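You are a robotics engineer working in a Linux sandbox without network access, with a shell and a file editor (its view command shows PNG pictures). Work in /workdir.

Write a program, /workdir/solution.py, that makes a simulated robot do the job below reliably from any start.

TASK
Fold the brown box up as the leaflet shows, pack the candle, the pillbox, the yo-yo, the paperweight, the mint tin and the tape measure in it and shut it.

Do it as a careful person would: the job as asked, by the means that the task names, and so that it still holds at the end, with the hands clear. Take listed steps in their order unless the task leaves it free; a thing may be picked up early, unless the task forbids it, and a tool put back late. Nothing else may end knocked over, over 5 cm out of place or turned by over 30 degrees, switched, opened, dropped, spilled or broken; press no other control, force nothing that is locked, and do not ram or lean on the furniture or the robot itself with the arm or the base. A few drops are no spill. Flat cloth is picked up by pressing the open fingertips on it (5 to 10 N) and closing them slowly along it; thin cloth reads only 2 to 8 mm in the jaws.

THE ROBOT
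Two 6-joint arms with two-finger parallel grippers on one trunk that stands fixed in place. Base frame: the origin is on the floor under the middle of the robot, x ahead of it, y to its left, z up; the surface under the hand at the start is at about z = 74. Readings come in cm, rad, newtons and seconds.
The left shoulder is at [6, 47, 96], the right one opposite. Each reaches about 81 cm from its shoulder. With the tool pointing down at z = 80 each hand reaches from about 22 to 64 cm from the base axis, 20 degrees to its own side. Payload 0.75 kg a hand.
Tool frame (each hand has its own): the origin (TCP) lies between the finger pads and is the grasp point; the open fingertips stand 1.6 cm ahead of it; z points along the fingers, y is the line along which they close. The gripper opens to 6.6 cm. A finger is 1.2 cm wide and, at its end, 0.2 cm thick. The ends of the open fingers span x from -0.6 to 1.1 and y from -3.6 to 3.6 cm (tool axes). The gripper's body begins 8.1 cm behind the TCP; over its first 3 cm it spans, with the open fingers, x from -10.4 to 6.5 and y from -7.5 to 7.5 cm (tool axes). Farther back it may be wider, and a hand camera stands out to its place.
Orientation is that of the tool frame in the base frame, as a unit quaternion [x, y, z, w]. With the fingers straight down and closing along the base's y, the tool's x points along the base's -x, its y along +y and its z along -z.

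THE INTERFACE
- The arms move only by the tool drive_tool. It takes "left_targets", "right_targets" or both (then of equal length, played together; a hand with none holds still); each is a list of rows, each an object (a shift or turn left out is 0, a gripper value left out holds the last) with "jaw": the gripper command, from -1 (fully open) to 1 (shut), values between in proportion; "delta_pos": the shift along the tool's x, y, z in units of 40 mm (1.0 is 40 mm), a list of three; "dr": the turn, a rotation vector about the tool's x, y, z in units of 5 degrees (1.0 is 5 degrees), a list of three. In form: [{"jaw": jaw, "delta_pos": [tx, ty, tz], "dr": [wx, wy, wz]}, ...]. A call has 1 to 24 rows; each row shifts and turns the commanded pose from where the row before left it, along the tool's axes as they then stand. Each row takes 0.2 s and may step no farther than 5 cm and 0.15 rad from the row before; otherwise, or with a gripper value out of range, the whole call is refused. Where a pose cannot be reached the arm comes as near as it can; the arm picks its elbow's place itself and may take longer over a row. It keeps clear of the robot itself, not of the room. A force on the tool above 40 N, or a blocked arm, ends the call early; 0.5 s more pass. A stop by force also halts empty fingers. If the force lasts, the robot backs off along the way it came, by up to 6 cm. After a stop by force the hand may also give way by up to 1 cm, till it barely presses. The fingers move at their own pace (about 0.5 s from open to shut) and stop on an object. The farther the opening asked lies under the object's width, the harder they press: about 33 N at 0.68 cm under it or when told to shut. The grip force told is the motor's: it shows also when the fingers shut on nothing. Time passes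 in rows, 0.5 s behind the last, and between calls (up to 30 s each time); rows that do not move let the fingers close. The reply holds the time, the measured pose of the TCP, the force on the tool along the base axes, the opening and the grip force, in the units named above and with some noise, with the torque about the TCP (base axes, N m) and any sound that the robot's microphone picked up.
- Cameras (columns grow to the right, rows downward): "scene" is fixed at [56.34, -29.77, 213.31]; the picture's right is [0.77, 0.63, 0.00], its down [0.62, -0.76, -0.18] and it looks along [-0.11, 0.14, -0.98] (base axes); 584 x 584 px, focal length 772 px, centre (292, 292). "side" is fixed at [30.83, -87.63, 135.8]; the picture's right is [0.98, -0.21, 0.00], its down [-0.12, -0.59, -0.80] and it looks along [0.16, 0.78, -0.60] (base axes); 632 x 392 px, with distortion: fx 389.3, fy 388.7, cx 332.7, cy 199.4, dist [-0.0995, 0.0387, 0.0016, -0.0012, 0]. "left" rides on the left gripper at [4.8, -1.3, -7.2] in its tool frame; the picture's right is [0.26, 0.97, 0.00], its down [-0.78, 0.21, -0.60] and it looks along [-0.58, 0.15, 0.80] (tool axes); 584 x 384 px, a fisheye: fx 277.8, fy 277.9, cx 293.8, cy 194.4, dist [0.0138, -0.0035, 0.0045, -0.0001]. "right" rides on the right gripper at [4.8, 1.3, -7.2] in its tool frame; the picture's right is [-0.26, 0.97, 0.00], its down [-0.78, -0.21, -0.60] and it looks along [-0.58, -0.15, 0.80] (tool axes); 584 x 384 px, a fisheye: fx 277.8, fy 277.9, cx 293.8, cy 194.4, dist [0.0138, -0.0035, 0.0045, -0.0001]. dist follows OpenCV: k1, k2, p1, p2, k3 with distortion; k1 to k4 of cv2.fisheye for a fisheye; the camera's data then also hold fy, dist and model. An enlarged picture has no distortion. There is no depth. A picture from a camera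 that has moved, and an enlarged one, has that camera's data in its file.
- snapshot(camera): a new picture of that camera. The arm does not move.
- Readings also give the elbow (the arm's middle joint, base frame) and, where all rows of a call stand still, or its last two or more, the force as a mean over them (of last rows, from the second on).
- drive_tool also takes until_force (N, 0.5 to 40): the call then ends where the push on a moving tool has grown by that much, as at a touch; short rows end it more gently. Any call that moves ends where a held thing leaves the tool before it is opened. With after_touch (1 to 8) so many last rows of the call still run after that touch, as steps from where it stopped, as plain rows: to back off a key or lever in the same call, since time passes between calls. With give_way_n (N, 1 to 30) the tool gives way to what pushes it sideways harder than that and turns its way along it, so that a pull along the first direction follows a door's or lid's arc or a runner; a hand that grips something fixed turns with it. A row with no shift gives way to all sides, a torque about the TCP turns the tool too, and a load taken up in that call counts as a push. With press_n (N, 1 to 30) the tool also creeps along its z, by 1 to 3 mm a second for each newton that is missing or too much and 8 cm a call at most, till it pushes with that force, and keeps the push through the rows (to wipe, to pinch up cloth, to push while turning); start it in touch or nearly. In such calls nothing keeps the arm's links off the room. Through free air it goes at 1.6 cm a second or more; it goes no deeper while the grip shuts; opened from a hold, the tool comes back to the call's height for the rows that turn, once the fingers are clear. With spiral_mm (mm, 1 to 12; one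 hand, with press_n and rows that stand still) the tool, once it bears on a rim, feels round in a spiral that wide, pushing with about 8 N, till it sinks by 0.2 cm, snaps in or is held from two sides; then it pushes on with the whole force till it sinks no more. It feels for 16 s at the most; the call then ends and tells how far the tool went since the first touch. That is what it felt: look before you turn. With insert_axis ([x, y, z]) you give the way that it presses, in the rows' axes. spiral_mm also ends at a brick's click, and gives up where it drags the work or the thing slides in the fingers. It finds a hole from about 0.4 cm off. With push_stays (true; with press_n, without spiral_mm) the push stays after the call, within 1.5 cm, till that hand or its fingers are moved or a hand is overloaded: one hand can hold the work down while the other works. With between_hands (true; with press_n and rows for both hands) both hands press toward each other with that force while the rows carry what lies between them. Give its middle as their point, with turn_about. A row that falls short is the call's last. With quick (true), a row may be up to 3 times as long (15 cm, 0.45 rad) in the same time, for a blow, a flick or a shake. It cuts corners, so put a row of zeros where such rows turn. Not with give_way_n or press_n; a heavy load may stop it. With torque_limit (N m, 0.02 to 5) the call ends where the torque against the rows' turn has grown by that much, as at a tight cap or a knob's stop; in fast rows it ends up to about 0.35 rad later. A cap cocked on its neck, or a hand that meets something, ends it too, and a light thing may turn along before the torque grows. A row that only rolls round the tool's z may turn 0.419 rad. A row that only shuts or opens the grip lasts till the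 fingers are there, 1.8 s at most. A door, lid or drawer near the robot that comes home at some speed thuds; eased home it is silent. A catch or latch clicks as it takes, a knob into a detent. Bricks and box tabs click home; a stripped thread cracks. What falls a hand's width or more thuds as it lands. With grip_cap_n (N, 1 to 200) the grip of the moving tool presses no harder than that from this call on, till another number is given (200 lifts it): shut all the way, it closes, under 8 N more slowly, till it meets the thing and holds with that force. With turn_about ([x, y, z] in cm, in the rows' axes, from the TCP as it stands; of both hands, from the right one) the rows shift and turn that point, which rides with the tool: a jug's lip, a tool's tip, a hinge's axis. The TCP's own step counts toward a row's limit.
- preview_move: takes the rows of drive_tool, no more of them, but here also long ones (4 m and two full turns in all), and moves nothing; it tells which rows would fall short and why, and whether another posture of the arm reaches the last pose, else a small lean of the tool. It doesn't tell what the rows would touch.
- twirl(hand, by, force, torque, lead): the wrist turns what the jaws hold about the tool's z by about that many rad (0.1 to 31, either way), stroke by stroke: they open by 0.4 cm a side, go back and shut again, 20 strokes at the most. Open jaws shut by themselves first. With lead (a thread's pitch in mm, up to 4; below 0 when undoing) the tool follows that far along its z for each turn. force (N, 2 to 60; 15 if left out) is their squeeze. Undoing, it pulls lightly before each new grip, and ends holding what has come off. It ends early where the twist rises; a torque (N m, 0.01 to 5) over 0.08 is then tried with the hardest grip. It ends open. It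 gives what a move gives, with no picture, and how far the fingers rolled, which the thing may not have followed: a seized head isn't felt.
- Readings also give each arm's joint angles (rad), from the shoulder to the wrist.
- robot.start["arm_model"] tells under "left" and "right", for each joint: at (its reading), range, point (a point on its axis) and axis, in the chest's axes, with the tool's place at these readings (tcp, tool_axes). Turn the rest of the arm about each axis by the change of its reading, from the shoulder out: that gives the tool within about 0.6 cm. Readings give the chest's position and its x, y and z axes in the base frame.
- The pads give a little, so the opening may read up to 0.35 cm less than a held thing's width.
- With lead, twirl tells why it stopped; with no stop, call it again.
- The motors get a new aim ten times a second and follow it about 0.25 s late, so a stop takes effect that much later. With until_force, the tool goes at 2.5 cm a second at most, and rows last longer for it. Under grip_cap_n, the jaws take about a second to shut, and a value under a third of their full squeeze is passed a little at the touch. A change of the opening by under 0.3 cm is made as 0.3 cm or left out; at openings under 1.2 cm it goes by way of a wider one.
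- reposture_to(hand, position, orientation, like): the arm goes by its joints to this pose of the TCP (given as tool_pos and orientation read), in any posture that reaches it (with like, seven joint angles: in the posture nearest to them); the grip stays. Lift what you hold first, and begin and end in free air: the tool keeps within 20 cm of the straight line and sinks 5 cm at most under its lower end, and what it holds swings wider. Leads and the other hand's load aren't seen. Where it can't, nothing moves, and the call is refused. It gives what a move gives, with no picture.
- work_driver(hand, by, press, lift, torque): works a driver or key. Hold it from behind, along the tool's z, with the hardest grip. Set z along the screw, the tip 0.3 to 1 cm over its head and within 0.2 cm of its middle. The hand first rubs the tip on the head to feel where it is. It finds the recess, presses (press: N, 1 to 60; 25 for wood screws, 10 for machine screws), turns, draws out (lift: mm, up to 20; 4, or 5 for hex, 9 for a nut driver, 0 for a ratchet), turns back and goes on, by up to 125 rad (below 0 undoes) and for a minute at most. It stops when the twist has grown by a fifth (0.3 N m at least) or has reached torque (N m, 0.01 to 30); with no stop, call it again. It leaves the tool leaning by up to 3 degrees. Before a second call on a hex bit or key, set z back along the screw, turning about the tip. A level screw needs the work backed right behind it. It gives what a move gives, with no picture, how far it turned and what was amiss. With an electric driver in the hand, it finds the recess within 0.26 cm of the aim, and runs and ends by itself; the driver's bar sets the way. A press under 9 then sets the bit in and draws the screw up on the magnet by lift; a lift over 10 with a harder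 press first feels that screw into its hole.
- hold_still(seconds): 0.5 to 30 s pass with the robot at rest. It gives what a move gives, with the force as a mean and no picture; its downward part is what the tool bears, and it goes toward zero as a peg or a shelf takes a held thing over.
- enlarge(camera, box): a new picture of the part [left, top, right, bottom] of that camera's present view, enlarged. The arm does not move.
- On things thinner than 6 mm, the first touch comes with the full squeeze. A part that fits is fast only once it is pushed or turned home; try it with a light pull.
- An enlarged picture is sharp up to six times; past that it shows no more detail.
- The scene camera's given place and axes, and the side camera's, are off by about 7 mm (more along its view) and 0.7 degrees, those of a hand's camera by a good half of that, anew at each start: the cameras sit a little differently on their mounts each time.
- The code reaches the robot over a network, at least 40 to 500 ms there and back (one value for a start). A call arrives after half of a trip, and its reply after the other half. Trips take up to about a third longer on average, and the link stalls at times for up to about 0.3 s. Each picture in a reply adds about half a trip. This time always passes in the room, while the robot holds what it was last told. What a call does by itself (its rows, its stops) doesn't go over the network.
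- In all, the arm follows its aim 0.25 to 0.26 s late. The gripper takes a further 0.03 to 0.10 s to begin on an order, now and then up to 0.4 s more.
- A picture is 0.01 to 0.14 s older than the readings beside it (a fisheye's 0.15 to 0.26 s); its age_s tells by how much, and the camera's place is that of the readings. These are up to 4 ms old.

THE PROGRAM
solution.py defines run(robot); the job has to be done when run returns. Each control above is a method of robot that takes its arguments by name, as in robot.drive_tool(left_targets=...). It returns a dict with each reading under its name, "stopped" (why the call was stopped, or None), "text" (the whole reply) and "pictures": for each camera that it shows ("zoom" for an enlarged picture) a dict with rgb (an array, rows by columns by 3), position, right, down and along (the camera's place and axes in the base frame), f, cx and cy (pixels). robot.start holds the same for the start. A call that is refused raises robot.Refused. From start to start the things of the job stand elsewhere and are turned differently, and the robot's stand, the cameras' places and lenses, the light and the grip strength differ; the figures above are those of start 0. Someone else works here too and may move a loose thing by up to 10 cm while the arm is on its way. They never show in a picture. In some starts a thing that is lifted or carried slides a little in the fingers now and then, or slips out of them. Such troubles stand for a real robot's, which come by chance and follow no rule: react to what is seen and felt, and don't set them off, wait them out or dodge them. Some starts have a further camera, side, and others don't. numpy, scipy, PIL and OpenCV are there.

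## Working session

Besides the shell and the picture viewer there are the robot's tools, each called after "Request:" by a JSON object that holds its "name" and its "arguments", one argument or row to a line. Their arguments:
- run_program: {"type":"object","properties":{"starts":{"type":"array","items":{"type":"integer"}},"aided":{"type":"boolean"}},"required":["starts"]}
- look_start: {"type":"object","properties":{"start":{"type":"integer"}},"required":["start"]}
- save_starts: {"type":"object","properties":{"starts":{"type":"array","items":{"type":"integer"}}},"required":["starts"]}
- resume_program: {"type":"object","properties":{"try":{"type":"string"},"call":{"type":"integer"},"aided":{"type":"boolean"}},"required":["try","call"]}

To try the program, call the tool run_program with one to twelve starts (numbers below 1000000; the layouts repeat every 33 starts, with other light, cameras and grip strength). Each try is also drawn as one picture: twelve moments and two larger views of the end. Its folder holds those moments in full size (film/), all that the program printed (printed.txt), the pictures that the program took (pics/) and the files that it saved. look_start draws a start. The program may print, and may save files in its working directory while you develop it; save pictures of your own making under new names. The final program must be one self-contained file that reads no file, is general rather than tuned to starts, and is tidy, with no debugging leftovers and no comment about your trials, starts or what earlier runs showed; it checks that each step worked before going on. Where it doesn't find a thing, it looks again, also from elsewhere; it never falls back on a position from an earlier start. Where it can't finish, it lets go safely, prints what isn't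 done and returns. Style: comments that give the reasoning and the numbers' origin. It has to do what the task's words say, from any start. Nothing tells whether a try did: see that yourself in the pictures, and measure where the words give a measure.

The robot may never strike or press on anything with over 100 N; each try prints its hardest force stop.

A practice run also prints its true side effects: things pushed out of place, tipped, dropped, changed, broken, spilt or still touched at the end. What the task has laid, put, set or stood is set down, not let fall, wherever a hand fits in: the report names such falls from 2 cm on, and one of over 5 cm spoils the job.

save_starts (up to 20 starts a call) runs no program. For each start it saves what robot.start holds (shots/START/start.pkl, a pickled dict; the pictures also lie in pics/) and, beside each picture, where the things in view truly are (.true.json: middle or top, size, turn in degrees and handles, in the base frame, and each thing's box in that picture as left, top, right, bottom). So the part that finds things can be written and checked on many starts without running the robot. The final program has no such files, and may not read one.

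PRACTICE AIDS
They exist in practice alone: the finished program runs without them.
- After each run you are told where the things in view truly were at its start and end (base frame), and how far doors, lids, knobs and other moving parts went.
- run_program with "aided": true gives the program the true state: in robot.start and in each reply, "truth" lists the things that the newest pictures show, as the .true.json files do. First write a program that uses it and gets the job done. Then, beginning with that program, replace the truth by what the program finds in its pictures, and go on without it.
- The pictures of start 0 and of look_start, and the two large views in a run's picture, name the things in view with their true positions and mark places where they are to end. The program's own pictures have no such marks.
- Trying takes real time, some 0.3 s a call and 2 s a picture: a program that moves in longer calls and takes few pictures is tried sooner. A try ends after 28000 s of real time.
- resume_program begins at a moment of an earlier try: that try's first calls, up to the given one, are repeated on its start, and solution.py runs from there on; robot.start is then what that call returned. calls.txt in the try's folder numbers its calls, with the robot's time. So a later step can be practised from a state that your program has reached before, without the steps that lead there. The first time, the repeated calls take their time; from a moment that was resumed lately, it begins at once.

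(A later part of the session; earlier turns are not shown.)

```bash
cd /workdir; cat s/a_geo.py s/b_arms.py
```

```text
"""Fold a roll-end mailer box from its flat blank, pack six things in it and shut it.

Lengths are in cm, forces in N, angles in degrees unless they are joint angles or named as radians.

The job follows the leaflet: side walls, ears, front wall, inner wall into its slots, lid wings and tuck,
back wall; then the things go in and the lid is shut. Every step runs in a loop of look, check, act, so a
step that did not take, or a thing that was moved, is simply met again from what the pictures show.

Two facts shape all the folding. The creases are stiffer than the blank is heavy, so a flap only folds
while something holds the card beside its crease. And a crease springs back to about 0.55 of the angle it
was bent to, less 5 degrees, so a flap that has to stand upright is first bent nearly double.
"""
import contextlib
import copy
import re
from typing import NamedTuple, Optional

import cv2
import numpy as np
from scipy.optimize import least_squares
from scipy.spatial.transform import Rotation

# ------------------------------------------------------------------------------------------------ geometry

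X, Y, UP = np.eye(3)
TABLE = 74.0    # height of the table top in the base frame
TIP = 1.75      # from the TCP to where the fingertips bear on a surface
WIDE = 6.6      # the gripper's full opening


def vec(*values):
    return np.array(values, float)


def unit(v):
    return v / np.linalg.norm(v, axis=-1, keepdims=True)


def sin(degrees):
    return np.sin(np.radians(degrees))


def cos(degrees):
    return np.cos(np.radians(degrees))


def spin(rotation_vector):
    return Rotation.from_rotvec(rotation_vector).as_matrix()


def rotation_vector(matrix):
    return Rotation.from_matrix(matrix).as_rotvec()


def turn(axis, degrees):
    """Rotation matrix, or a stack of them for an array of angles."""
    return spin(np.multiply.outer(np.radians(degrees), axis))


class Pose(NamedTuple):
    """Place and axes of the tool, with the opening to ask for there (None keeps the last)."""
    p: np.ndarray
    R: np.ndarray
    opening: Optional[float] = None

    def shifted(self, by):
        return self._replace(p=self.p + by)

    def turned(self, rotation, about):
        return self._replace(p=about + rotation @ (self.p - about), R=rotation @ self.R)

    def pitched(self, degrees, about):
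        """Leant about the closing line, which leaves the pads' planes as they are."""
        return self.turned(turn(self.R[:, 1], degrees), about)

    def opened(self, opening):
        return self._replace(opening=opening)

    @property
    def tips(self):
        """The point midway between the fingertips."""
        return self.p + self.R[:, 2] * TIP


def hand_at(tips, along, across, opening=None):
    """The pose whose fingers point `along`, close along `across` and end either side of `tips`."""
    return Pose(tips - along * TIP, np.c_[np.cross(across, along), across, along], opening)


def straddle(tip, out, roll, width, sign, opening=None):
    """One fingertip on `tip`, the other `width` away in the direction `out` raised by `roll`.

    `sign` picks between the two hand orientations that do this."""
    across = out * cos(roll) + UP * sin(roll)
    return hand_at(tip + across * width / 2, out * sin(roll) - UP * cos(roll), sign * across, opening)


def straddle_outer(tip, out, roll, width, sign, opening=None):
    """As `straddle`, but `tip` is the place of the outer fingertip."""
    return straddle(tip - (out * cos(roll) + UP * sin(roll)) * width, out, roll, width, sign, opening)


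# ----------------------------------------------------------------------------------------------- arm model
# Link lengths and joint ranges are those of robot.start["arm_model"]; the arms mirror each other.

SIDE = {"right": 1, "left": -1}
UPPER_ARM, FOREARM, HAND = vec(6, 0, 30), 30.0, 19.97
JOINT_RANGE = np.array([[-3.05, 3.05], [-1.81, 1.22], [0.04, 3.1], [-3.05, 3.05], [-1.83, 2.19],
                        [-3.05, 3.05]])
# Radians that each joint yields per N m; the drives are soft enough to press by aiming past a surface.
SOFTNESS = vec(6, 2.5, 2.5, 10, 14, 40) / 1000
# Radians that each joint hangs below its aim when the upper arm, the forearm or the hand stands out level.
DROOP = np.array([[0, 0, 0], [12.7, 12.3, 1.75], [0, 4.8, 0.7], [0, 0, 4.6], [0, 0, 4.6], [0, 0, 0]]) / 1000
# Radians by which friction leaves each joint short of its aim; the shoulder's share grows with its load.
DEAD_BAND, DEAD_BAND_PER_SAG = vec(2.2, 3, 6.5, 1.9, 3.4, 2.6) / 1000, vec(0, 0.54, 0, 0, 0, 0)
# Points on the hand's outline in tool axes: fingers, finger rail, hand camera and the larger camera housing.
HAND_OUTLINE = np.array([(x, s * y, z) for s in (1, -1) for x, y, z in (
    (0.3, 3.5, 1.6), (0, 4.8, -1.4), (0, 5.4, -2.8), (0, 6, -4.4), (2.5, 7.5, -7.3), (-2.5, 7.5, -7.3),
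    (6.2, 2, -6.6), (-10.7, 2.5, -9))])


def shoulder(hand):
    return vec(6, -47 * SIDE[hand], 96)


def linkage(hand, q):
    """Tool place and axes at these joint angles, with a point on each joint's axis and its direction."""
    mirror = SIDE[hand]
    p, R, points, axes = shoulder(hand), np.eye(3), [], []
    links = (0 * UP, UPPER_ARM, FOREARM * UP, 0 * UP, 0 * UP, HAND * UP)
    for angle, axis, link in zip(q, (mirror * UP, Y, Y, mirror * UP, Y, mirror * UP), links):
        points.append(p)
        axes.append(R @ axis)
        R = R @ spin(axis * angle)
        p = p + R @ link
    return p, R, np.array(points), np.array(axes)


def forward(hand, q):
    return Pose(*linkage(hand, q)[:2])


def inverse(hand, p, R):
    """Elbow-up joint angles for one pose or for arrays of poses; NaN where the arm is too short."""
    wrist = p - R[..., 2] * HAND - shoulder(hand)
    out = np.hypot(wrist[..., 0], wrist[..., 1])
    upper, kink = np.linalg.norm(UPPER_ARM), np.arctan2(UPPER_ARM[0], UPPER_ARM[2])
    with np.errstate(invalid="ignore"):
        elbow = np.arccos((out ** 2 + wrist[..., 2] ** 2 - upper ** 2 - FOREARM ** 2) / (2 * upper * FOREARM))
    heading = np.arctan2(wrist[..., 1], wrist[..., 0])
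    lift = np.arctan2(out, wrist[..., 2]) - np.arctan2(FOREARM * np.sin(elbow), upper + FOREARM * np.cos(elbow))
    ch, sh, cp, sp = np.cos(heading), np.sin(heading), np.cos(lift + elbow), np.sin(lift + elbow)
    forearm = np.stack([np.stack([ch * cp, sh * cp, -sp], -1), np.stack([-sh, ch, 0 * ch], -1),
                        np.stack([ch * sp, sh * sp, cp], -1)], -2)
    M, mirror = forearm @ R, SIDE[hand]
    return np.stack([mirror * heading, lift - kink, elbow + kink, mirror * np.arctan2(M[..., 1, 2], M[..., 0, 2]),
                     np.arccos(np.clip(M[..., 2, 2], -1, 1)),
                     mirror * np.arctan2(M[..., 2, 1], -M[..., 2, 0])], -1)


def body_of(hand, q, opening=WIDE):
    """Balls, as rows of centre and radius, that cover the arm and its hand."""
    p, R, points, _ = linkage(hand, q)
    links = [(*(a + (b - a) * k), 6.0) for a, b in ((points[1], points[2]), (points[2], points[4]))
             for k in np.linspace(0, 1, 7)]
    fingers = [(0.3, s * (opening / 2 + 0.27 * k), TIP - k, 0.9 + 0.3 * k) for s in (1, -1)
               for k in (0, 1, 2.2, 3.6, 5.2)]
    balls = np.array(fingers + [(0, 5, -9, 4), (0, -5, -9, 4), (0, 0, -13, 7), (-7.5, 0, -12, 5), (5, 0, -8, 2.5)])
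    return np.r_[links, np.c_[p + balls[:, :3] @ R.T, balls[:, 3]]]


def hidden_by(balls, eye, points):
    """Which of the points the balls hide from the eye."""
    centres, radii = balls[:, :3] - eye, balls[:, 3]
    squares = (centres ** 2).sum(1)
    along = unit(points - eye) @ centres.T
    return ((along > 0) & (squares - along ** 2 < radii ** 2) & (squares > (radii + 2) ** 2)).any(-1)


def gap_between(balls, others):
    return (np.linalg.norm(balls[:, None, :3] - others[:, :3], axis=-1) - balls[:, None, 3] - others[:, 3]).min()


def outline_of(p, R):
    return p[..., None, :] + HAND_OUTLINE @ np.swapaxes(R, -1, -2)


def ease(hand, p, R):
    """How much room, roughly in cm, the arm has to spare at these poses; below 0 it cannot work there.

    It keeps off the stretched elbow, the straight wrist, the joints' ends (the shoulder needs some travel
    left to press with) and the robot's own platform, which the robot refuses to come nearer than x = 18."""
    q = inverse(hand, p, R)
    stretch = 60.0 - np.linalg.norm(p - R[..., 2] * HAND - shoulder(hand), axis=-1)
    body = outline_of(p, R)
    platform = (body[..., 0] - np.where(body[..., 2] < 86, 19.3, 16)).min(-1)
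    joints = np.minimum.reduce([(1.15 - q[..., 1]) * 25, (q[..., 4] - 0.27) * 12, (2.1 - q[..., 4]) * 12,
                                (2.9 - abs(q[..., 3])) * 12, (2.95 - abs(q[..., 5])) * 12])
    return np.fmin(np.minimum(stretch, platform), joints)


def wrist_ease(q):
    """As `ease`, for how near the wrist comes to straight between poses; it would have to spin round there."""
    bend = q[..., 4] * np.exp(1j * q[..., 3])
    way = np.roll(bend, -1, -1) - bend
    way[..., -1] = 0
    share = np.clip(-(bend * way.conj()).real / (abs(way) ** 2 + 1e-9), 0, 1)
    return (abs(bend + share * way).min(-1) - 0.27) * 12


def reaches(hand, poses, spare=0.0):
    return ease(hand, np.array([k.p for k in poses]), np.array([k.R for k in poses])).min() >= spare


def eased(hand, pose, about=None, spare=0.0):
    """The pose leant toward the shoulder, about the fingertips, just as far as it takes to reach it."""
    axis = unit(np.cross(pose.p - shoulder(hand), UP))
    leant = [pose.turned(turn(axis, k), pose.tips if about is None else about) for k in range(45)]
    room = ease(hand, np.array([k.p for k in leant]), np.array([k.R for k in leant]))
    return leant[np.argmax(np.minimum(room, spare))]


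def sag_of(hand, q):
    """How far the arm's own weight turns each joint from its aim."""
    _, R, points, axes = linkage(hand, q)
    return np.cross(axes, DROOP @ unit(np.array([points[2] - points[1], points[4] - points[2], R[:, 2]]))) @ -UP


# -------------------------------------------------------------------------------------------------- motion

class Snag(Exception):
    """A move ended early; the step backs off, looks and tries again."""


class Unfinished(Exception):
    """A step cannot be done."""


class Rig:
    """The robot, its newest readings and its two arms."""

    def __init__(self, robot):
        self.robot, self.reply, self.clicks = robot, robot.start, 0
        self.right, self.left = Arm(self, "right"), Arm(self, "left")
        self.arms = (self.right, self.left)

    def call(self, control, **arguments):
        self.reply = {**self.reply, **getattr(self.robot, control)(**arguments)}      # pictures come without readings
        for line in re.findall(r"heard:.*", self.reply["text"]):
            self.clicks += line.count("click")
        return self.reply

    def picture(self, camera, part=None):
        if part is None:
            picture = self.call("snapshot", camera=camera)["pictures"][camera]
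        else:
            picture = self.call("enlarge", camera=camera, box=[int(k) for k in part])["pictures"]["zoom"]
        return Camera(picture, self.bodies())

    def bodies(self):
        return np.concatenate([arm.body() for arm in self.arms])


class Arm:
    """Moves a hand to true poses: it allows for the joints' zero errors, their friction and the wanted push."""

    def __init__(self, rig, hand):
        self.rig, self.hand = rig, hand
        self.zero = np.zeros(6)         # true joint angles less their readings
        self.mount = np.zeros(6)        # error of the hand camera's given place and axes
        self.way = np.zeros(6)          # side of its dead band that each joint stands on, -1 to 1
        self.trim = np.zeros(3)         # shift of the aim that the last goal turned out to need
        self.push = np.zeros(3)         # force to exert, base axes
        self.opening, self.cap, self.cap_sent = WIDE, 200, 200
        self.sent = self.command()      # the commanded pose, from which rows count
        self.goal, self.aimed = self.pose(), self.joints()
        self.in_step = True             # whether `sent` is known to be what the robot holds
        self.loaded = False             # whether it carries a thing

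    def read(self, name):
        return self.rig.reply[f"{self.hand}_{name}"]

    def reading(self):
        return Pose(vec(*self.read("tool_pos")), Rotation.from_quat(self.read("orientation")).as_matrix())

    def joints(self):
        return vec(*self.read("joint angles"))[[0, 1, 3, 4, 5, 6]]      # the third reading is no real joint

    def pose(self):
        """The true pose; the tool reading adds the digits that the rounded joint readings lack."""
        q = self.joints()
        return forward(self.hand, q + self.zero).shifted(self.reading().p - forward(self.hand, q).p)

    def command(self):
        """The commanded pose, as the readings betray it: the hand hangs below it, 0.13 cm less for each newton."""
        here = self.reading()
        q = inverse(self.hand, here.p, here.R)
        return forward(self.hand, q - sag_of(self.hand, q)).shifted(-0.13 * self.read("ft_force")[2] * UP)

    def body(self):
        return body_of(self.hand, self.joints() + self.zero, self.read("width"))

    def is_up(self):
        return self.pose().tips[2] > TABLE + 8

    def sweep(self, pose):
        """Balls that cover the arm on its way to `pose`."""
        return np.concatenate([body_of(self.hand, q) for q in np.linspace(self.joints(), self.solve(pose), 5)])

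    def solve(self, pose):
        q = inverse(self.hand, pose.p, pose.R)
        if np.isnan(q).any():
            raise Snag(f"a pose is out of the {self.hand} arm's reach")
        return q

    def aim(self, pose):
        """The pose to command so that the hand comes to `pose` and pushes as asked."""
        q = self.solve(pose.shifted(self.trim))
        self.way = np.clip(self.way + (q - self.aimed) / 0.0012, -1, 1)
        p, _, points, axes = linkage(self.hand, q)
        give = SOFTNESS * (np.cross(axes, p - points) @ self.push) / 100
        # While pressing, the shoulder's dead band must stay taken up toward the push, or the push is lost.
        self.way[1] = np.clip(self.way[1] + give[1] / 0.003, -1, 1)
        sag = sag_of(self.hand, q)
        friction = (DEAD_BAND + DEAD_BAND_PER_SAG * abs(sag)) * self.way
        self.goal, self.aimed = pose.opened(None), q
        return forward(self.hand, np.clip(q - self.zero - sag + friction + give, *(JOINT_RANGE + (0.01, -0.01)).T))

    def stations_to(self, pose, last, quick):
        """The commanded poses, a row apart, that lead from the command `last` to `pose`."""
        aim = self.aim(pose)
        if pose.opening is not None:
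            self.opening = pose.opening
        shift, twist = aim.p - last.p, rotation_vector(last.R.T @ aim.R)
        count = int(max(np.linalg.norm(shift) / 4.8, np.linalg.norm(twist) / 0.148) / (3 if quick else 1)) + 1
        return [Pose(last.p + shift * k, last.R @ spin(twist * k), self.opening)
                for k in np.arange(1, count + 1) / count]

    def follow(self, poses, quick=False):
        """Pass through the poses, about one to a row."""
        poses = list(poses)
        for pose in poses:
            self.solve(pose.shifted(self.trim))
        while poses:
            stations, owners = [], []
            while poses and len(stations) < 20:
                more = self.stations_to(poses[0], stations[-1] if stations else self.sent, quick)
                stations += more
                owners += [poses.pop(0)] * len(more)
            for first in range(0, len(stations), 24):
                row = self.send(stations[first:first + 24], quick)
                if row is not None:
                    poses = owners[first + row:] + poses
                    self.aimed = self.joints() + self.zero
                    break

    def send(self, stations, quick):
        """Drive through the stations. Returns the one to go on from if a harmless stop broke the call off."""
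        rows = [{"jaw": float(np.clip(1 - 2 * b.opening / WIDE, -1, 1)), "delta_pos": list((b.p - a.p) @ a.R / 4),
                 "dr": list(np.degrees(rotation_vector(a.R.T @ b.R)) / 5)}
                for a, b in zip([self.sent] + stations, stations)]
        options = {"quick": True} if quick else {}
        if self.cap != self.cap_sent:
            options["grip_cap_n"] = self.cap_sent = self.cap
        reply = self.rig.call("drive_tool", **{f"{self.hand}_targets": rows}, **options)
        short = re.search(r"out of reach.*", reply["text"])       # a row that falls short is the call's last
        trouble = reply["stopped"] or (short and short[0])
        where = re.search(r"row (\d+)", trouble or "")
        row = min(int(where[1]) if where else len(rows), len(rows)) - 1
        self.sent = stations[row]
        if not trouble:
            return None
        self.opening = self.sent.opening
        if not reply["stopped"]:
            self.in_step = False
            raise Snag(f"the {self.hand} hand fell short")
        # Any stop sets the command of both hands to where they stand, and so ends their pushes.
        for arm in self.rig.arms:
            arm.sent = arm.command()
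        if "left the tool" in trouble and not self.loaded:
            # A flap that slides out of a pinch is part of folding it.
            for arm in self.rig.arms:
                if arm is not self and arm.push.any():
                    arm.stay()
            return row
        for arm in self.rig.arms:
            arm.stand()
        raise Snag(re.split(r"[;(]", trouble.split(": ", 1)[-1])[0].strip())

    def stand(self):
        """Take the present pose as the goal."""
        self.goal, self.aimed = self.pose(), self.joints() + self.zero
        self.push, self.trim = np.zeros(3), np.zeros(3)

    def straight(self, *stops, step=3.0, start=None):
        """Poses on straight lines through the stops."""
        poses, last = [], start or self.goal
        for stop in stops:
            shift, twist = stop.p - last.p, rotation_vector(last.R.T @ stop.R)
            count = int(max(np.linalg.norm(shift) / step, np.linalg.norm(twist) / min(0.11, step / 20))) + 1
            poses += [Pose(last.p + shift * k, last.R @ spin(twist * k), stop.opening)
                      for k in np.arange(1, count + 1) / count]
            last = stop
        return poses

    def line(self, *stops, step=3.0):
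        self.follow(self.straight(*stops, step=step))

    def travel(self, pose, height=9.0):
        """Go up till the fingertips are `height` over the table, across by the joints, and down to `pose`."""
        def lifted(k):
            return eased(self.hand, k.shifted(UP * max(0.0, TABLE + height - k.tips[2])), spare=-0.25)

        start, end = lifted(self.goal), lifted(pose)
        self.trim = self.trim / 2
        a, b = self.solve(start), self.solve(end)
        count = int(max(abs(b - a)[:3].sum() / 0.1, abs(b - a)[3:].max() / 0.3)) + 1
        across = [forward(self.hand, a + (b - a) * k / count).opened(pose.opening) for k in range(1, count + 1)]
        # Quick rows cut corners unless a still row stands in each; the last lets the arm come to rest.
        rise = self.straight(start) + [start] if np.linalg.norm(start.p - self.goal.p) > 0.3 else []
        drop = [end] + self.straight(pose, start=end) if np.linalg.norm(end.p - pose.p) > 0.3 else []
        self.follow(rise + across + drop + [pose], quick=True)

    def stay(self, rows=1):
        self.follow([self.goal] * rows)

    def settle(self, within=0.1, tries=3):
        """Close the gap that friction leaves between goal and pose."""
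        for _ in range(tries):
            gap = self.goal.p - self.pose().p
            if np.linalg.norm(gap) <= within:
                return
            self.trim = np.clip(self.trim + 0.8 * gap, -0.7, 0.7)       # a larger gap is a contact, not friction
            self.stay()

    def bear(self, reading):
        """Press down till the force reads so much; about 10 N of that is the shoulder's friction."""
        self.push = -UP * max(reading - 14, 4)
        self.stay(2)
        for _ in range(4):
            if self.pose().p[2] < self.goal.p[2] - 0.9:
                raise Snag("the fingertips found nothing to press on")
            missing = reading - self.read("ft_force")[2]
            if missing < 2.5:
                return
            self.push = self.push - UP * min(missing, 13) * 0.9
            self.stay(2)

    def ease_off(self):
        """Press less where the force nears the 40 N at which the robot stops."""
        excess = np.linalg.norm(self.read("ft_force")) - 29
        self.push = self.push * np.clip(1 - excess / max(np.linalg.norm(self.push), 1), 0.6, 1)

    def unload(self, rise=0.0):
        """End the push before the hand moves on, or it would drag the card along."""
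        if self.push.any() or rise:
            self.push = np.zeros(3)
            self.follow([self.goal.shifted(rise * UP)] * 2)

    def grip(self, opening, cap=200):
        self.opening, self.cap = opening, cap
        self.stay(2)
        return self.read("width")

    def back_off(self):
        """Let go and draw the fingers out along their own length, from wherever a move ended."""
        self.stand()
        here, self.cap = self.pose(), 200
        if here.tips[2] < TABLE + 14:
            # Opening a rolled hand jabs its lower fingertip downward, where it can stick in the card.
            up = here.shifted((0.3 + abs(here.R[2, 1])) * UP)
            up, out = up.opened(min(self.read("width") + 1.5, WIDE)), up.shifted(-3 * here.R[:, 2])
            for stops in ([up.opened(None)] * 2, [up] * 2, [eased(self.hand, out)], [eased(self.hand, out.shifted(7 * UP))]):
                with contextlib.suppress(Snag):     # each part of the way out is worth trying
                    self.line(*stops)
        if not self.in_step:
            # A row that fell short leaves the command unknown; a move by the joints sets it to the reading.
            here = self.reading()
            self.rig.call("reposture_to", hand=self.hand, position=list(here.p + UP),
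                          orientation=list(Rotation.from_matrix(here.R).as_quat()), like=self.read("joint angles"))
            self.sent, self.in_step = self.command(), True
            self.stand()
```

```bash
cd /workdir; cat s/c_box.py s/d_cam.py s/e_fit.py
```

```text
# ----------------------------------------------------------------------------------------------- box model
# Box frame: origin under the middle of the floor, Y toward the front wall, X toward the "far" side (the box
# is worked with its front to the robot's left). Outlines are measured on the flat blank.

CARD = 0.3                          # thickness; every hinge lies in the middle of it
HALF_WIDTH, HALF_DEPTH = 10.15, 8.65
WALL, ROLL_TOP, INNER_WALL, BACK_WALL, LID = 4.51, 0.67, 4.29, 4.57, 16.28     # hinge to hinge or edge
RIM = 4.8                           # height of the rolled front wall
ENDS = {"far": 1, "near": -1}


class Panel(NamedTuple):
    parent: Optional[str]
    hinge: np.ndarray       # middle of the crease, on the flat blank
    out: np.ndarray         # direction from the crease to the free edge, on the flat blank
    outline: list           # counter-clockwise


def mirrored(points):
    return [(-x, y) for x, y in points[::-1]]


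def blank_panels():
    def panel(parent, x, y, out, outline):
        return Panel(parent, vec(x, y, CARD / 2), out, outline)

    def across(parent, y, out, half):
        return panel(parent, 0, y, out, half + mirrored(half))

    panels = {
        "floor": across(None, 0, Y, [(10.15, -8.65), (10.15, 8.65)]),
        "front wall": across("floor", 8.65, Y, [(10.2, 8.65), (10.33, 9.25), (10.33, 13.16)]),
        "wall top": across("front wall", 13.16, Y, [(9.92, 13.16), (9.92, 13.83)]),
        "inner wall": across("wall top", 13.83, Y, [(9.92, 13.83), (9.62, 18.12), (7.37, 18.12), (7.18, 18.43),
                                                    (4.08, 18.43), (3.88, 18.12)]),
        "back wall": across("floor", -8.65, -Y, [(10.19, -13.22), (10.19, -8.65)]),
        "lid": across("back wall", -13.22, -Y, [(9.66, -29.5), (9.66, -13.22)]),
        "tuck": across("lid", -29.5, -Y, [(8.08, -33.24), (9.28, -29.5)]),
    }
    for end, s in ENDS.items():
        flip = list if s > 0 else mirrored
        side = f"{end} side"
        panels[side] = panel("floor", 10.15 * s, 0, s * X, flip([(10.15, -8.3), (14.7, -8.3), (14.7, 8.3),
                                                                 (10.15, 8.3)]))
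        panels[f"{end} front ear"] = panel(side, 12.5 * s, 8.3, Y, flip([
            (10.52, 8.3), (14.51, 8.3), (14.51, 12.2), (13.52, 14.17), (10.52, 14.17)]))
        panels[f"{end} back ear"] = panel(side, 12.5 * s, -8.3, -Y, flip([
            (10.52, -8.3), (10.52, -13.63), (13.52, -13.63), (14.51, -11.62), (14.51, -8.3)]))
        panels[f"{end} wing"] = panel("lid", 9.66 * s, -22.5, s * X, flip([
            (9.66, -13.8), (9.66, -28.95), (13.45, -27.45), (13.45, -17.93), (12.47, -16.05), (11.52, -14.78),
            (10.61, -14.08)]))
    return panels


PANELS = blank_panels()
NAMES = list(PANELS)
HINGES = NAMES[1:]
CELL, CORNER = 0.04, vec(-16, -35)      # grain and origin of the blank's raster


def blank_raster():
    """Which panel each point of the flat blank belongs to; -1 beside it."""
    raster = np.full((1400, 800), -1, np.int16)
    for k, panel in enumerate(PANELS.values()):
        corners = ((np.array(panel.outline) - CORNER) / CELL - 0.5) * 16
        cv2.fillPoly(raster, [np.round(corners).astype(np.int32)], k, shift=4)
    return raster


RASTER = blank_raster()


def panel_under(xy):
    cells = np.clip((xy - CORNER) / CELL, 0, [799, 1399]).astype(int)
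    return RASTER[cells[..., 1], cells[..., 0]]


def edge_samples(spacing=0.45):
    """Points along all cut edges and creases: panel, place, outward normal and the crease's hinge or 0."""
    samples = []
    for k, panel in enumerate(PANELS.values()):
        corners = np.array(panel.outline, float)
        for a, b in zip(corners, np.roll(corners, -1, 0)):
            length = np.linalg.norm(b - a)
            count, normal = int((length - 0.3) / spacing), vec(b[1] - a[1], a[0] - b[0]) / length
            for share in (np.arange(count) + 0.5) / max(count, 1):
                place = a + (b - a) * (0.15 + share * (length - 0.3)) / length
                beyond = panel_under(place + 0.08 * normal)
                if beyond < 0 or NAMES[beyond] == panel.parent or PANELS[NAMES[beyond]].parent == NAMES[k]:
                    samples.append((k, (*place, CARD / 2), (*normal, 0), max(k, beyond) * (beyond >= 0)))
    return [np.array(column) for column in zip(*samples)]


EDGE_PANEL, EDGE_PLACE, EDGE_NORMAL, EDGE_HINGE = edge_samples()
# The rolled front wall holds itself, its ears and the sides square.
ROLLED = {"front wall": 90, "wall top": 83, "inner wall": 97, "far side": 90, "near side": 90,
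          "far front ear": 90, "near front ear": 90}
# So do the walls hold all that hangs on the lid, once its tuck is in.
TUCKED = {"back wall": 88, "tuck": 88, "far wing": 90, "near wing": 90, "far back ear": 90, "near back ear": 90}


class Box:
    """Where the box stands and how far each crease is folded."""

    def __init__(self, origin, yaw, angles=None):
        self.origin, self.yaw = vec(*origin), float(yaw)
        self.angles = dict(angles or dict.fromkeys(HINGES, 0.0))

    def moved(self, origin, yaw):
        return Box(origin, yaw, self.angles)

    def put(self, pose):
        return self.moved(pose.p, np.degrees(np.arctan2(pose.R[1, 0], pose.R[0, 0])))

    def folded(self, angles):
        return Box(self.origin, self.yaw, {**self.angles, **angles})

    @property
    def R(self):
        return turn(UP, self.yaw)

    def point(self, local):
        return self.origin + local @ self.R.T

    def local(self, point):
        return (point - self.origin) @ self.R

    def world(self, pose):
        return Pose(self.point(pose.p), self.R @ pose.R, pose.opening)

    def own(self, pose):
        return Pose(self.local(pose.p), self.R.T @ pose.R, pose.opening)

    def holds(self, point):
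        return (abs(self.local(point)[:2]) < (HALF_WIDTH, HALF_DEPTH)).all()

    def frames(self):
        """For each panel the rotation and shift that take the flat blank's points to the base frame."""
        frames = {"floor": (self.R, self.origin)}
        for name in HINGES:
            panel = PANELS[name]
            R, t = frames[panel.parent]
            fold = turn(np.cross(panel.out, UP), self.angles[name])
            frames[name] = (R @ fold, t + R @ (panel.hinge - fold @ panel.hinge))
        return [np.array(column) for column in zip(*(frames[name] for name in NAMES))]

    def edges(self):
        R, t = self.frames()
        return np.einsum("nij,nj->ni", R[EDGE_PANEL], EDGE_PLACE) + t[EDGE_PANEL]

    def lines(self):
        """Every edge sample on the inner and then on the outer face, and the edge's direction there."""
        R = self.frames()[0][EDGE_PANEL]
        middle, out, face = self.edges(), np.einsum("nij,nj->ni", R, EDGE_NORMAL), R[..., 2]
        # The inner faces of a folded crease meet short of the hinge.
        short = np.tan(np.radians(np.clip(self.edge_angles(), 0, 120) / 2))
        inner = middle + (face - out * short[:, None]) * CARD / 2
        return np.r_[inner, middle - face * CARD / 2], np.tile(np.cross(out, face), (2, 1))

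    def edge_angles(self):
        return vec(0, *(self.angles[name] for name in HINGES))[EDGE_HINGE]

    def has(self, angles):
        return angles.items() <= self.angles.items()

    def loose_hinges(self):
        """The creases that are bent and free to swing."""
        held = HINGES if self.has(TUCKED) else ROLLED if self.has(ROLLED) else ()
        return [name for name in HINGES if self.angles[name] > 4 and name not in held]

    def cast(self, eye, rays):
        """How far each ray goes till it meets card, and the panel that it meets (-1: none)."""
        depth, met = np.full(rays.shape[:-1], np.inf), np.full(rays.shape[:-1], -1)
        for k, (R, t) in enumerate(zip(*self.frames())):
            start, along = (eye - t) @ R, rays @ R
            for face in (0.0, CARD / 2, CARD):
                reach = (face - start[2]) / (along[..., 2] + 1e-12)
                hit = (reach > 0) & (reach < depth) & (panel_under(start[:2] + reach[..., None] * along[..., :2]) == k)
                depth[hit], met[hit] = reach[hit], k
        return depth, met

    def front_profile(self):
        """Joints of the front wall's strip as (y, z) from its hinge, and the direction of each piece."""
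        slopes = np.cumsum([self.angles[name] for name in ("front wall", "wall top", "inner wall")])
        pieces = np.c_[cos(slopes), sin(slopes)] * vec(WALL, ROLL_TOP, INNER_WALL)[:, None]
        return np.cumsum(pieces, 0), slopes


# ------------------------------------------------------------------------------------------------- cameras

class Camera:
    """A picture with the lens and the pose of the camera that took it."""

    def __init__(self, picture, bodies):
        self.image, self.bodies = np.asarray(picture["rgb"], np.float32), bodies
        smooth = blur(self.image, 0.8)
        self.features = np.dstack([warmth(smooth), lightness(smooth)])
        self.p = vec(*picture["position"])
        u, _, v = np.linalg.svd(np.c_[picture["right"], picture["down"], picture["along"]])
        self.R = u @ v
        self.focal = vec(picture["f"], picture.get("fy", picture["f"]))
        self.centre = vec(picture["cx"], picture["cy"]) - 0.5       # pixel centres lie at whole numbers
        self.fisheye = picture.get("model") == "fisheye"
        self.dist = vec(*picture.get("dist", [0] * 5))
        self.size = vec(*self.image.shape[1::-1])

    def placed(self, p, R):
        other = copy.copy(self)
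        other.p, other.R = p, R
        return other

    def misses(self, points):
        """Which points lie outside the picture or behind the robot."""
        return ~self.shows(self.project(points)) | hidden_by(self.bodies, self.p, points)

    def widening(self, angle):
        return 1 + np.polyval(self.dist[3::-1], angle ** 2) * angle ** 2

    def project(self, points):
        v = (points - self.p) @ self.R
        if self.fisheye:
            off_axis = np.hypot(v[..., :1], v[..., 1:2]) + 1e-9
            angle = np.arctan2(off_axis, v[..., 2:])
            return v[..., :2] / off_axis * angle * self.widening(angle) * self.focal + self.centre
        return v[..., :2] / np.maximum(v[..., 2:], 1e-3) * self.focal + self.centre

    def rays(self, pixels):
        v = (pixels - self.centre) / self.focal
        if not self.fisheye:
            return unit(np.concatenate([v, np.ones_like(v[..., :1])], -1)) @ self.R.T
        angle = radius = np.linalg.norm(v, axis=-1, keepdims=True) + 1e-9
        for _ in range(4):
            angle = radius / self.widening(angle)
        return np.concatenate([v / radius * np.sin(angle), np.cos(angle)], -1) @ self.R.T

    def shows(self, pixels, border=3):
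        return ((pixels > border) & (pixels < self.size - 1 - border)).all(-1)

    def frame_round(self, points, spare=12):
        """The square part of the picture that holds these points."""
        pixels = self.project(points)
        low, high = pixels.min(0) - spare, pixels.max(0) + spare
        half = min(max((high - low).max(), self.size[0] / 6), self.size.min()) / 2
        middle = np.clip((low + high) / 2, half, self.size - half)
        return np.r_[middle - half, middle + half]


def sample(image, pixels, outside=0.0):
    """Bilinear samples at an array of pixel places of two or more dimensions."""
    return cv2.remap(image, pixels[..., 0].astype(np.float32), pixels[..., 1].astype(np.float32),
                     cv2.INTER_LINEAR, borderMode=cv2.BORDER_CONSTANT, borderValue=(outside,) * 3)


def blur(image, sigma):
    return cv2.GaussianBlur(image, (0, 0), sigma)


def disc(radius):
    return cv2.getStructuringElement(cv2.MORPH_ELLIPSE, (2 * radius + 1,) * 2)


def morph(mask, operation, radius):
    return cv2.morphologyEx(mask.astype(np.uint8), operation, disc(radius)) > 0


def warmth(image):
    """Red against blue, free of brightness: about 0.6 on card, 0 on the table and the robot, below on blue."""
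    return np.log((image[..., 0] + 8) / (image[..., 2] + 8))


def lightness(image):
    return np.log(image.mean(-1) + 8)


class Grid:
    """A level raster in the base frame; its rows run along y and its columns along x."""

    def __init__(self, low, high, cell):
        self.low, self.cell = vec(*low), cell
        self.xy = np.stack(np.meshgrid(*(np.arange(a, b, cell, float) for a, b in zip(low, high))), -1)

    def points(self, z):
        return np.concatenate([self.xy, np.full_like(self.xy[..., :1], z)], -1)

    def cells(self, points):
        return (points[..., :2] - self.low) / self.cell

    def look_up(self, values, points):
        cells = np.clip(np.round(self.cells(points)), 0, vec(*self.xy.shape[1::-1]) - 1).astype(int)
        return values[cells[..., 1], cells[..., 0]]

    def view(self, camera, z):
        """The picture as seen from straight above, true for whatever lies at height z."""
        points = self.points(z)
        pixels = camera.project(points)
        pixels_per_cell = self.cell * camera.focal[0] / np.linalg.norm(points.mean((0, 1)) - camera.p)
        return sample(blur(camera.image, max(0.4 * pixels_per_cell, 0.5)), pixels)

    def distance_to(self, mask):
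        """Signed distance in cm, negative inside the mask."""
        def outside(k):
            return cv2.distanceTransform((~k).astype(np.uint8), cv2.DIST_L2, 5)

        return np.clip((outside(mask) - outside(~mask)) * self.cell, -50, 50)


# ------------------------------------------------------------------------------- fitting the box to pictures

class Lines:
    """The lines of the box that a camera should see, and how strongly its picture shows them."""

    def __init__(self, camera, box, panels=None):
        points, along = box.lines()
        wanted = np.tile((EDGE_HINGE == 0) | (box.edge_angles() > 25), 2)
        if panels is not None:
            wanted &= np.tile(np.isin(EDGE_PANEL, panels), 2)
        index = np.flatnonzero(wanted & ~camera.misses(points))
        sight = points[index] - camera.p
        index = index[box.cast(camera.p, unit(sight))[0] > np.linalg.norm(sight, axis=1) - 0.1]
        pixels = camera.project(points[index])
        tangent = unit(camera.project(points[index] + 0.02 * along[index]) - pixels + 1e-9)
        normal = tangent[:, ::-1] * (1, -1)
        # Card on one side only makes an outline, known by its colour; any other line is a change of shade.
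        card = box.cast(camera.p, camera.rays(pixels[:, None] + normal[:, None] * vec(-2.5, -0.4, 0.4, 2.5)[:, None]))[1] >= 0
        polarity = card[:, 1].astype(int) - card[:, 2]
        keep = np.where(polarity == 0, card[:, 0] & card[:, 3], card[:, 0] != card[:, 3])
        self.camera, self.index, self.polarity = camera, index[keep], polarity[keep]
        self.pixels, self.tangent, self.normal = pixels[keep], tangent[keep], normal[keep]
        self.panel = EDGE_PANEL[self.index % len(EDGE_PANEL)]

    def strength(self, radius):
        """Offsets across the lines, and at each of them the step in the picture; 1 is a clear edge."""
        offsets = np.arange(-radius - 1.5, radius + 1.6, 0.5)
        if not len(self.index):
            return offsets[3:-3], np.zeros((0, len(offsets) - 6))
        across = self.pixels[:, None] + self.normal[:, None] * offsets[:, None]
        profile = np.mean([sample(self.camera.features, across + k * self.tangent[:, None], np.nan)
                           for k in (-1.5, 0, 1.5)], 0)
        step = np.nan_to_num(profile[:, :-6] - profile[:, 6:])
        polarity = self.polarity[:, None]
        return offsets[3:-3], np.where(polarity, polarity * step[..., 0] / 0.3, abs(step[..., 1]) / 0.25)

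    def nearest(self, radius):
        """For each line the offset of the nearest clear edge, and whether there is one."""
        offsets, strength = self.strength(radius)
        best = (np.minimum(strength, 0.8) * np.exp(-0.5 * (offsets / radius) ** 2) + 0.1 * strength).argmax(1)
        peak = strength[np.arange(len(best)), best]
        weights = np.clip(strength - peak[:, None] / 2, 0, None) * (abs(offsets - offsets[best][:, None]) <= 2)
        return (weights * offsets).sum(1) / (weights.sum(1) + 1e-9), peak > 0.35

    def support(self, radius=1.5):
        """How well each line is borne out, from 0 to 1."""
        return np.clip(self.strength(radius)[1].max(1), 0, 1)

    def score(self):
        """Lines that lie on edges count for the shape, the more the closer; the others count against it."""
        offsets, strength = self.strength(3)
        close = (np.clip(strength, 0, 1) * np.exp(-0.5 * (offsets / 2.5) ** 2)).max(1) + 0.1 * np.tanh(strength[:, 6])
        return ((close - 0.4) * np.where(self.polarity, 1.0, 0.4)).sum()


class Fit(NamedTuple):
    box: Box
    camera: Camera
    count: int              # outline samples in view
    share: float            # of them, those that the picture bears out
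    certainty: np.ndarray   # inverse covariance of the camera's shift and turn


def fit_edges(camera, box, radii, box_play=(0, 0), camera_play=(0, 0)):
    """Adjust box and camera till the model's lines lie on the picture's edges.

    Edges are sought within each of `radii` pixels in turn. A play is how far place (cm) and turn (degrees)
    may be off; 0 holds them fixed."""
    play = np.r_[[camera_play[0]] * 3, [np.radians(camera_play[1])] * 3, [box_play[0]] * 2, box_play[1]]
    free = np.flatnonzero(play)

    def state(x):
        return (camera.placed(camera.p + x[:3], spin(x[3:6]) @ camera.R),
                box.moved(box.origin + vec(*x[6:8], 0), box.yaw + x[8]))

    def across(x, lines):
        seen_by, shape = state(x)
        return (seen_by.project(shape.lines()[0][lines.index]) * lines.normal).sum(1)

    x, certainty = np.zeros(len(play)), np.eye(len(free))
    for radius in radii:
        lines = Lines(*state(x))
        offset, found = lines.nearest(radius)
        trust = found * np.where(lines.polarity, 1.0, 0.5 if radius < 5 else 0.0)
        here = across(x, lines)
        slope = np.array([across(x + 0.001 * k, lines) - here for k in np.diag(play)[free]]).T / 0.001
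        step, spread = np.zeros(len(free)), max(0.5, radius / 5)
        for _ in range(4):
            # Neighbouring samples err alike, so about six of them count as one.
            weight = trust / (spread ** 2 + (slope @ step - offset) ** 2) / 6
            certainty = slope.T @ (slope * weight[:, None]) + np.eye(len(free))
            step = np.linalg.solve(certainty, slope.T @ (weight * offset) - x[free] / play[free])
        x[free] += step * play[free]
    lines = Lines(*state(x))
    borne = lines.support(1.0)[lines.polarity != 0] > 0.45
    return Fit(*state(x)[::-1], len(borne), borne.sum() / max(len(borne), 1),
               (certainty / np.outer(play[free], play[free]))[:6, :6])


def carried_by(hinge):
    """The panels that turn with this hinge."""
    family = [hinge]
    for name in HINGES:
        if PANELS[name].parent in family:
            family.append(name)
    return [NAMES.index(name) for name in family]


def likeliest(cameras, shapes, hinge):
    """Of several shapes that differ in what a hinge carries, the one whose lines the pictures show best."""
    return max(shapes, key=lambda shape: sum(Lines(camera, shape, carried_by(hinge)).score() for camera in cameras))


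def shapes_of(box, hinge):
    """The shapes to choose from when a hinge may stand anywhere."""
    if hinge == "front wall":
        # The strip bends at its top crease first, and at the inner one when that is square. Unless it is
        # rolled round the ears, it springs well back from upright.
        return [box.folded({hinge: wall, "wall top": min(bend, 88), "inner wall": max(bend - 88, 0)})
                for wall in range(0, 73, 6) for bend in range(0, 133, 12)] + [box.folded(ROLLED)]
    if hinge == "back wall":
        lids = range(0, 94, 6) if box.angles["lid"] > 4 else (0,)       # an unbroken crease stays flat
        return [box.folded({hinge: wall, "lid": lid}) for wall in range(0, 94, 3) for lid in lids if lid < wall + 10]
    return [box.folded({hinge: angle}) for angle in range(0, 112, 3)]


def place_box(scene, box):
    """The box's place in a scene picture, given about how it is folded and turned."""
    return fit_edges(scene, find_box(scene, box, np.arange(-12, 13, 3))[0], (14, 9, 6, 4, 3), box_play=(1.5, 3))


def read_box(scene, slant, box, hinges):
    """The box's place and folds, starting from what they were; `hinges` may have changed a lot.

    From above, a flap that lies flat looks like one that is raised by 25 degrees; the hand camera's slanting
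    view tells them apart."""
    def cameras():
        return scene, fit_edges(slant, box, (6, 4, 3), camera_play=(0.25, 0.5)).camera

    box = place_box(scene, box).box
    for _ in range(2 * bool(hinges)):       # a wrong shape is misplaced, and a misplaced box is misread
        for hinge in hinges:
            box = likeliest(cameras(), shapes_of(box, hinge), hinge)
        box = fit_edges(scene, box, (9, 6, 4, 3), box_play=(1, 2)).box
    if "back wall" in hinges and box.angles["lid"] > 60:
        for _ in range(2):      # the slanting view is set anew by the first choice
            box = likeliest(cameras(), [box] + [box.folded({**TUCKED, "lid": k}) for k in range(76, 93, 4)], "floor")
    both = cameras()
    for changes in ((0, 4, -4, 8, -8, 12, -12), (0, 1.5, -1.5)):    # a crease's friction lets it rest so far apart
        for hinge in box.loose_hinges():
            box = likeliest(both, [box.folded({hinge: box.angles[hinge] + k}) for k in changes], hinge)
    return fit_edges(scene, box, (3, 2, 2), box_play=(0.5, 1))


# --------------------------------------------------------------------------------------------- calibration

class Sighting(NamedTuple):
    """A hand camera's pose as the readings give it, and as found from the blank's outline."""
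    hand: str
    q: np.ndarray
    given: Pose
    found: Pose
    weight: np.ndarray


def true_camera(hand, q, given, zero, mount):
    read, true = forward(hand, q), forward(hand, q + zero)
    return Pose(true.p + true.R @ (read.R.T @ (given.p - read.p) + mount[:3]),
                true.R @ spin(mount[3:]) @ read.R.T @ given.R)


def sighting_of(hand, q, given, fit):
    # The gears' backlash adds about 0.06 cm and 0.004 rad to what the picture leaves open.
    covariance = np.linalg.inv(fit.certainty) + np.diag([0.06 ** 2] * 3 + [0.004 ** 2] * 3)
    return Sighting(hand, q, given, Pose(fit.camera.p, fit.camera.R), np.linalg.cholesky(np.linalg.inv(covariance)).T)


def calibrate(arms, sightings, pivot):
    """Find the joints' zero errors and the cameras' mounts that explain the sightings.

    The blank's place is known from the scene camera only, so all that was found from it may be off by a shift
    and a turn on the table; the function that puts this right is returned."""
    # How far each may be off: arm joints, wrist joints, the mount's place and turn; then that shift and turn.
    play = np.r_[np.tile(np.repeat([0.015, 0.04, 0.6, 0.01], 3), 2), 2, 2, 2]
    first = {arm.hand: 12 * k for k, arm in enumerate(arms)}

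    def put_right(pose, x):
        return pose.turned(turn(UP, x[26]), pivot).shifted(vec(*x[24:26], 0))

    def errors(scaled):
        x, gaps = scaled * play, [scaled]
        for seen in sightings:
            model = true_camera(seen.hand, seen.q, seen.given, *x[first[seen.hand]:][:12].reshape(2, 6))
            found = put_right(seen.found, x)
            gaps.append(seen.weight @ np.r_[model.p - found.p, rotation_vector(model.R @ found.R.T)])
        return np.concatenate(gaps)

    guess = np.r_[np.ravel([(arm.zero, arm.mount) for arm in arms]), 0, 0, 0]
    best = least_squares(errors, guess / play, loss="soft_l1", f_scale=2, ftol=1e-3).x * play
    for arm in arms:
        arm.zero, arm.mount = best[first[arm.hand]:][:12].reshape(2, 6)
        arm.stand()
    return lambda pose: put_right(pose, best)
```

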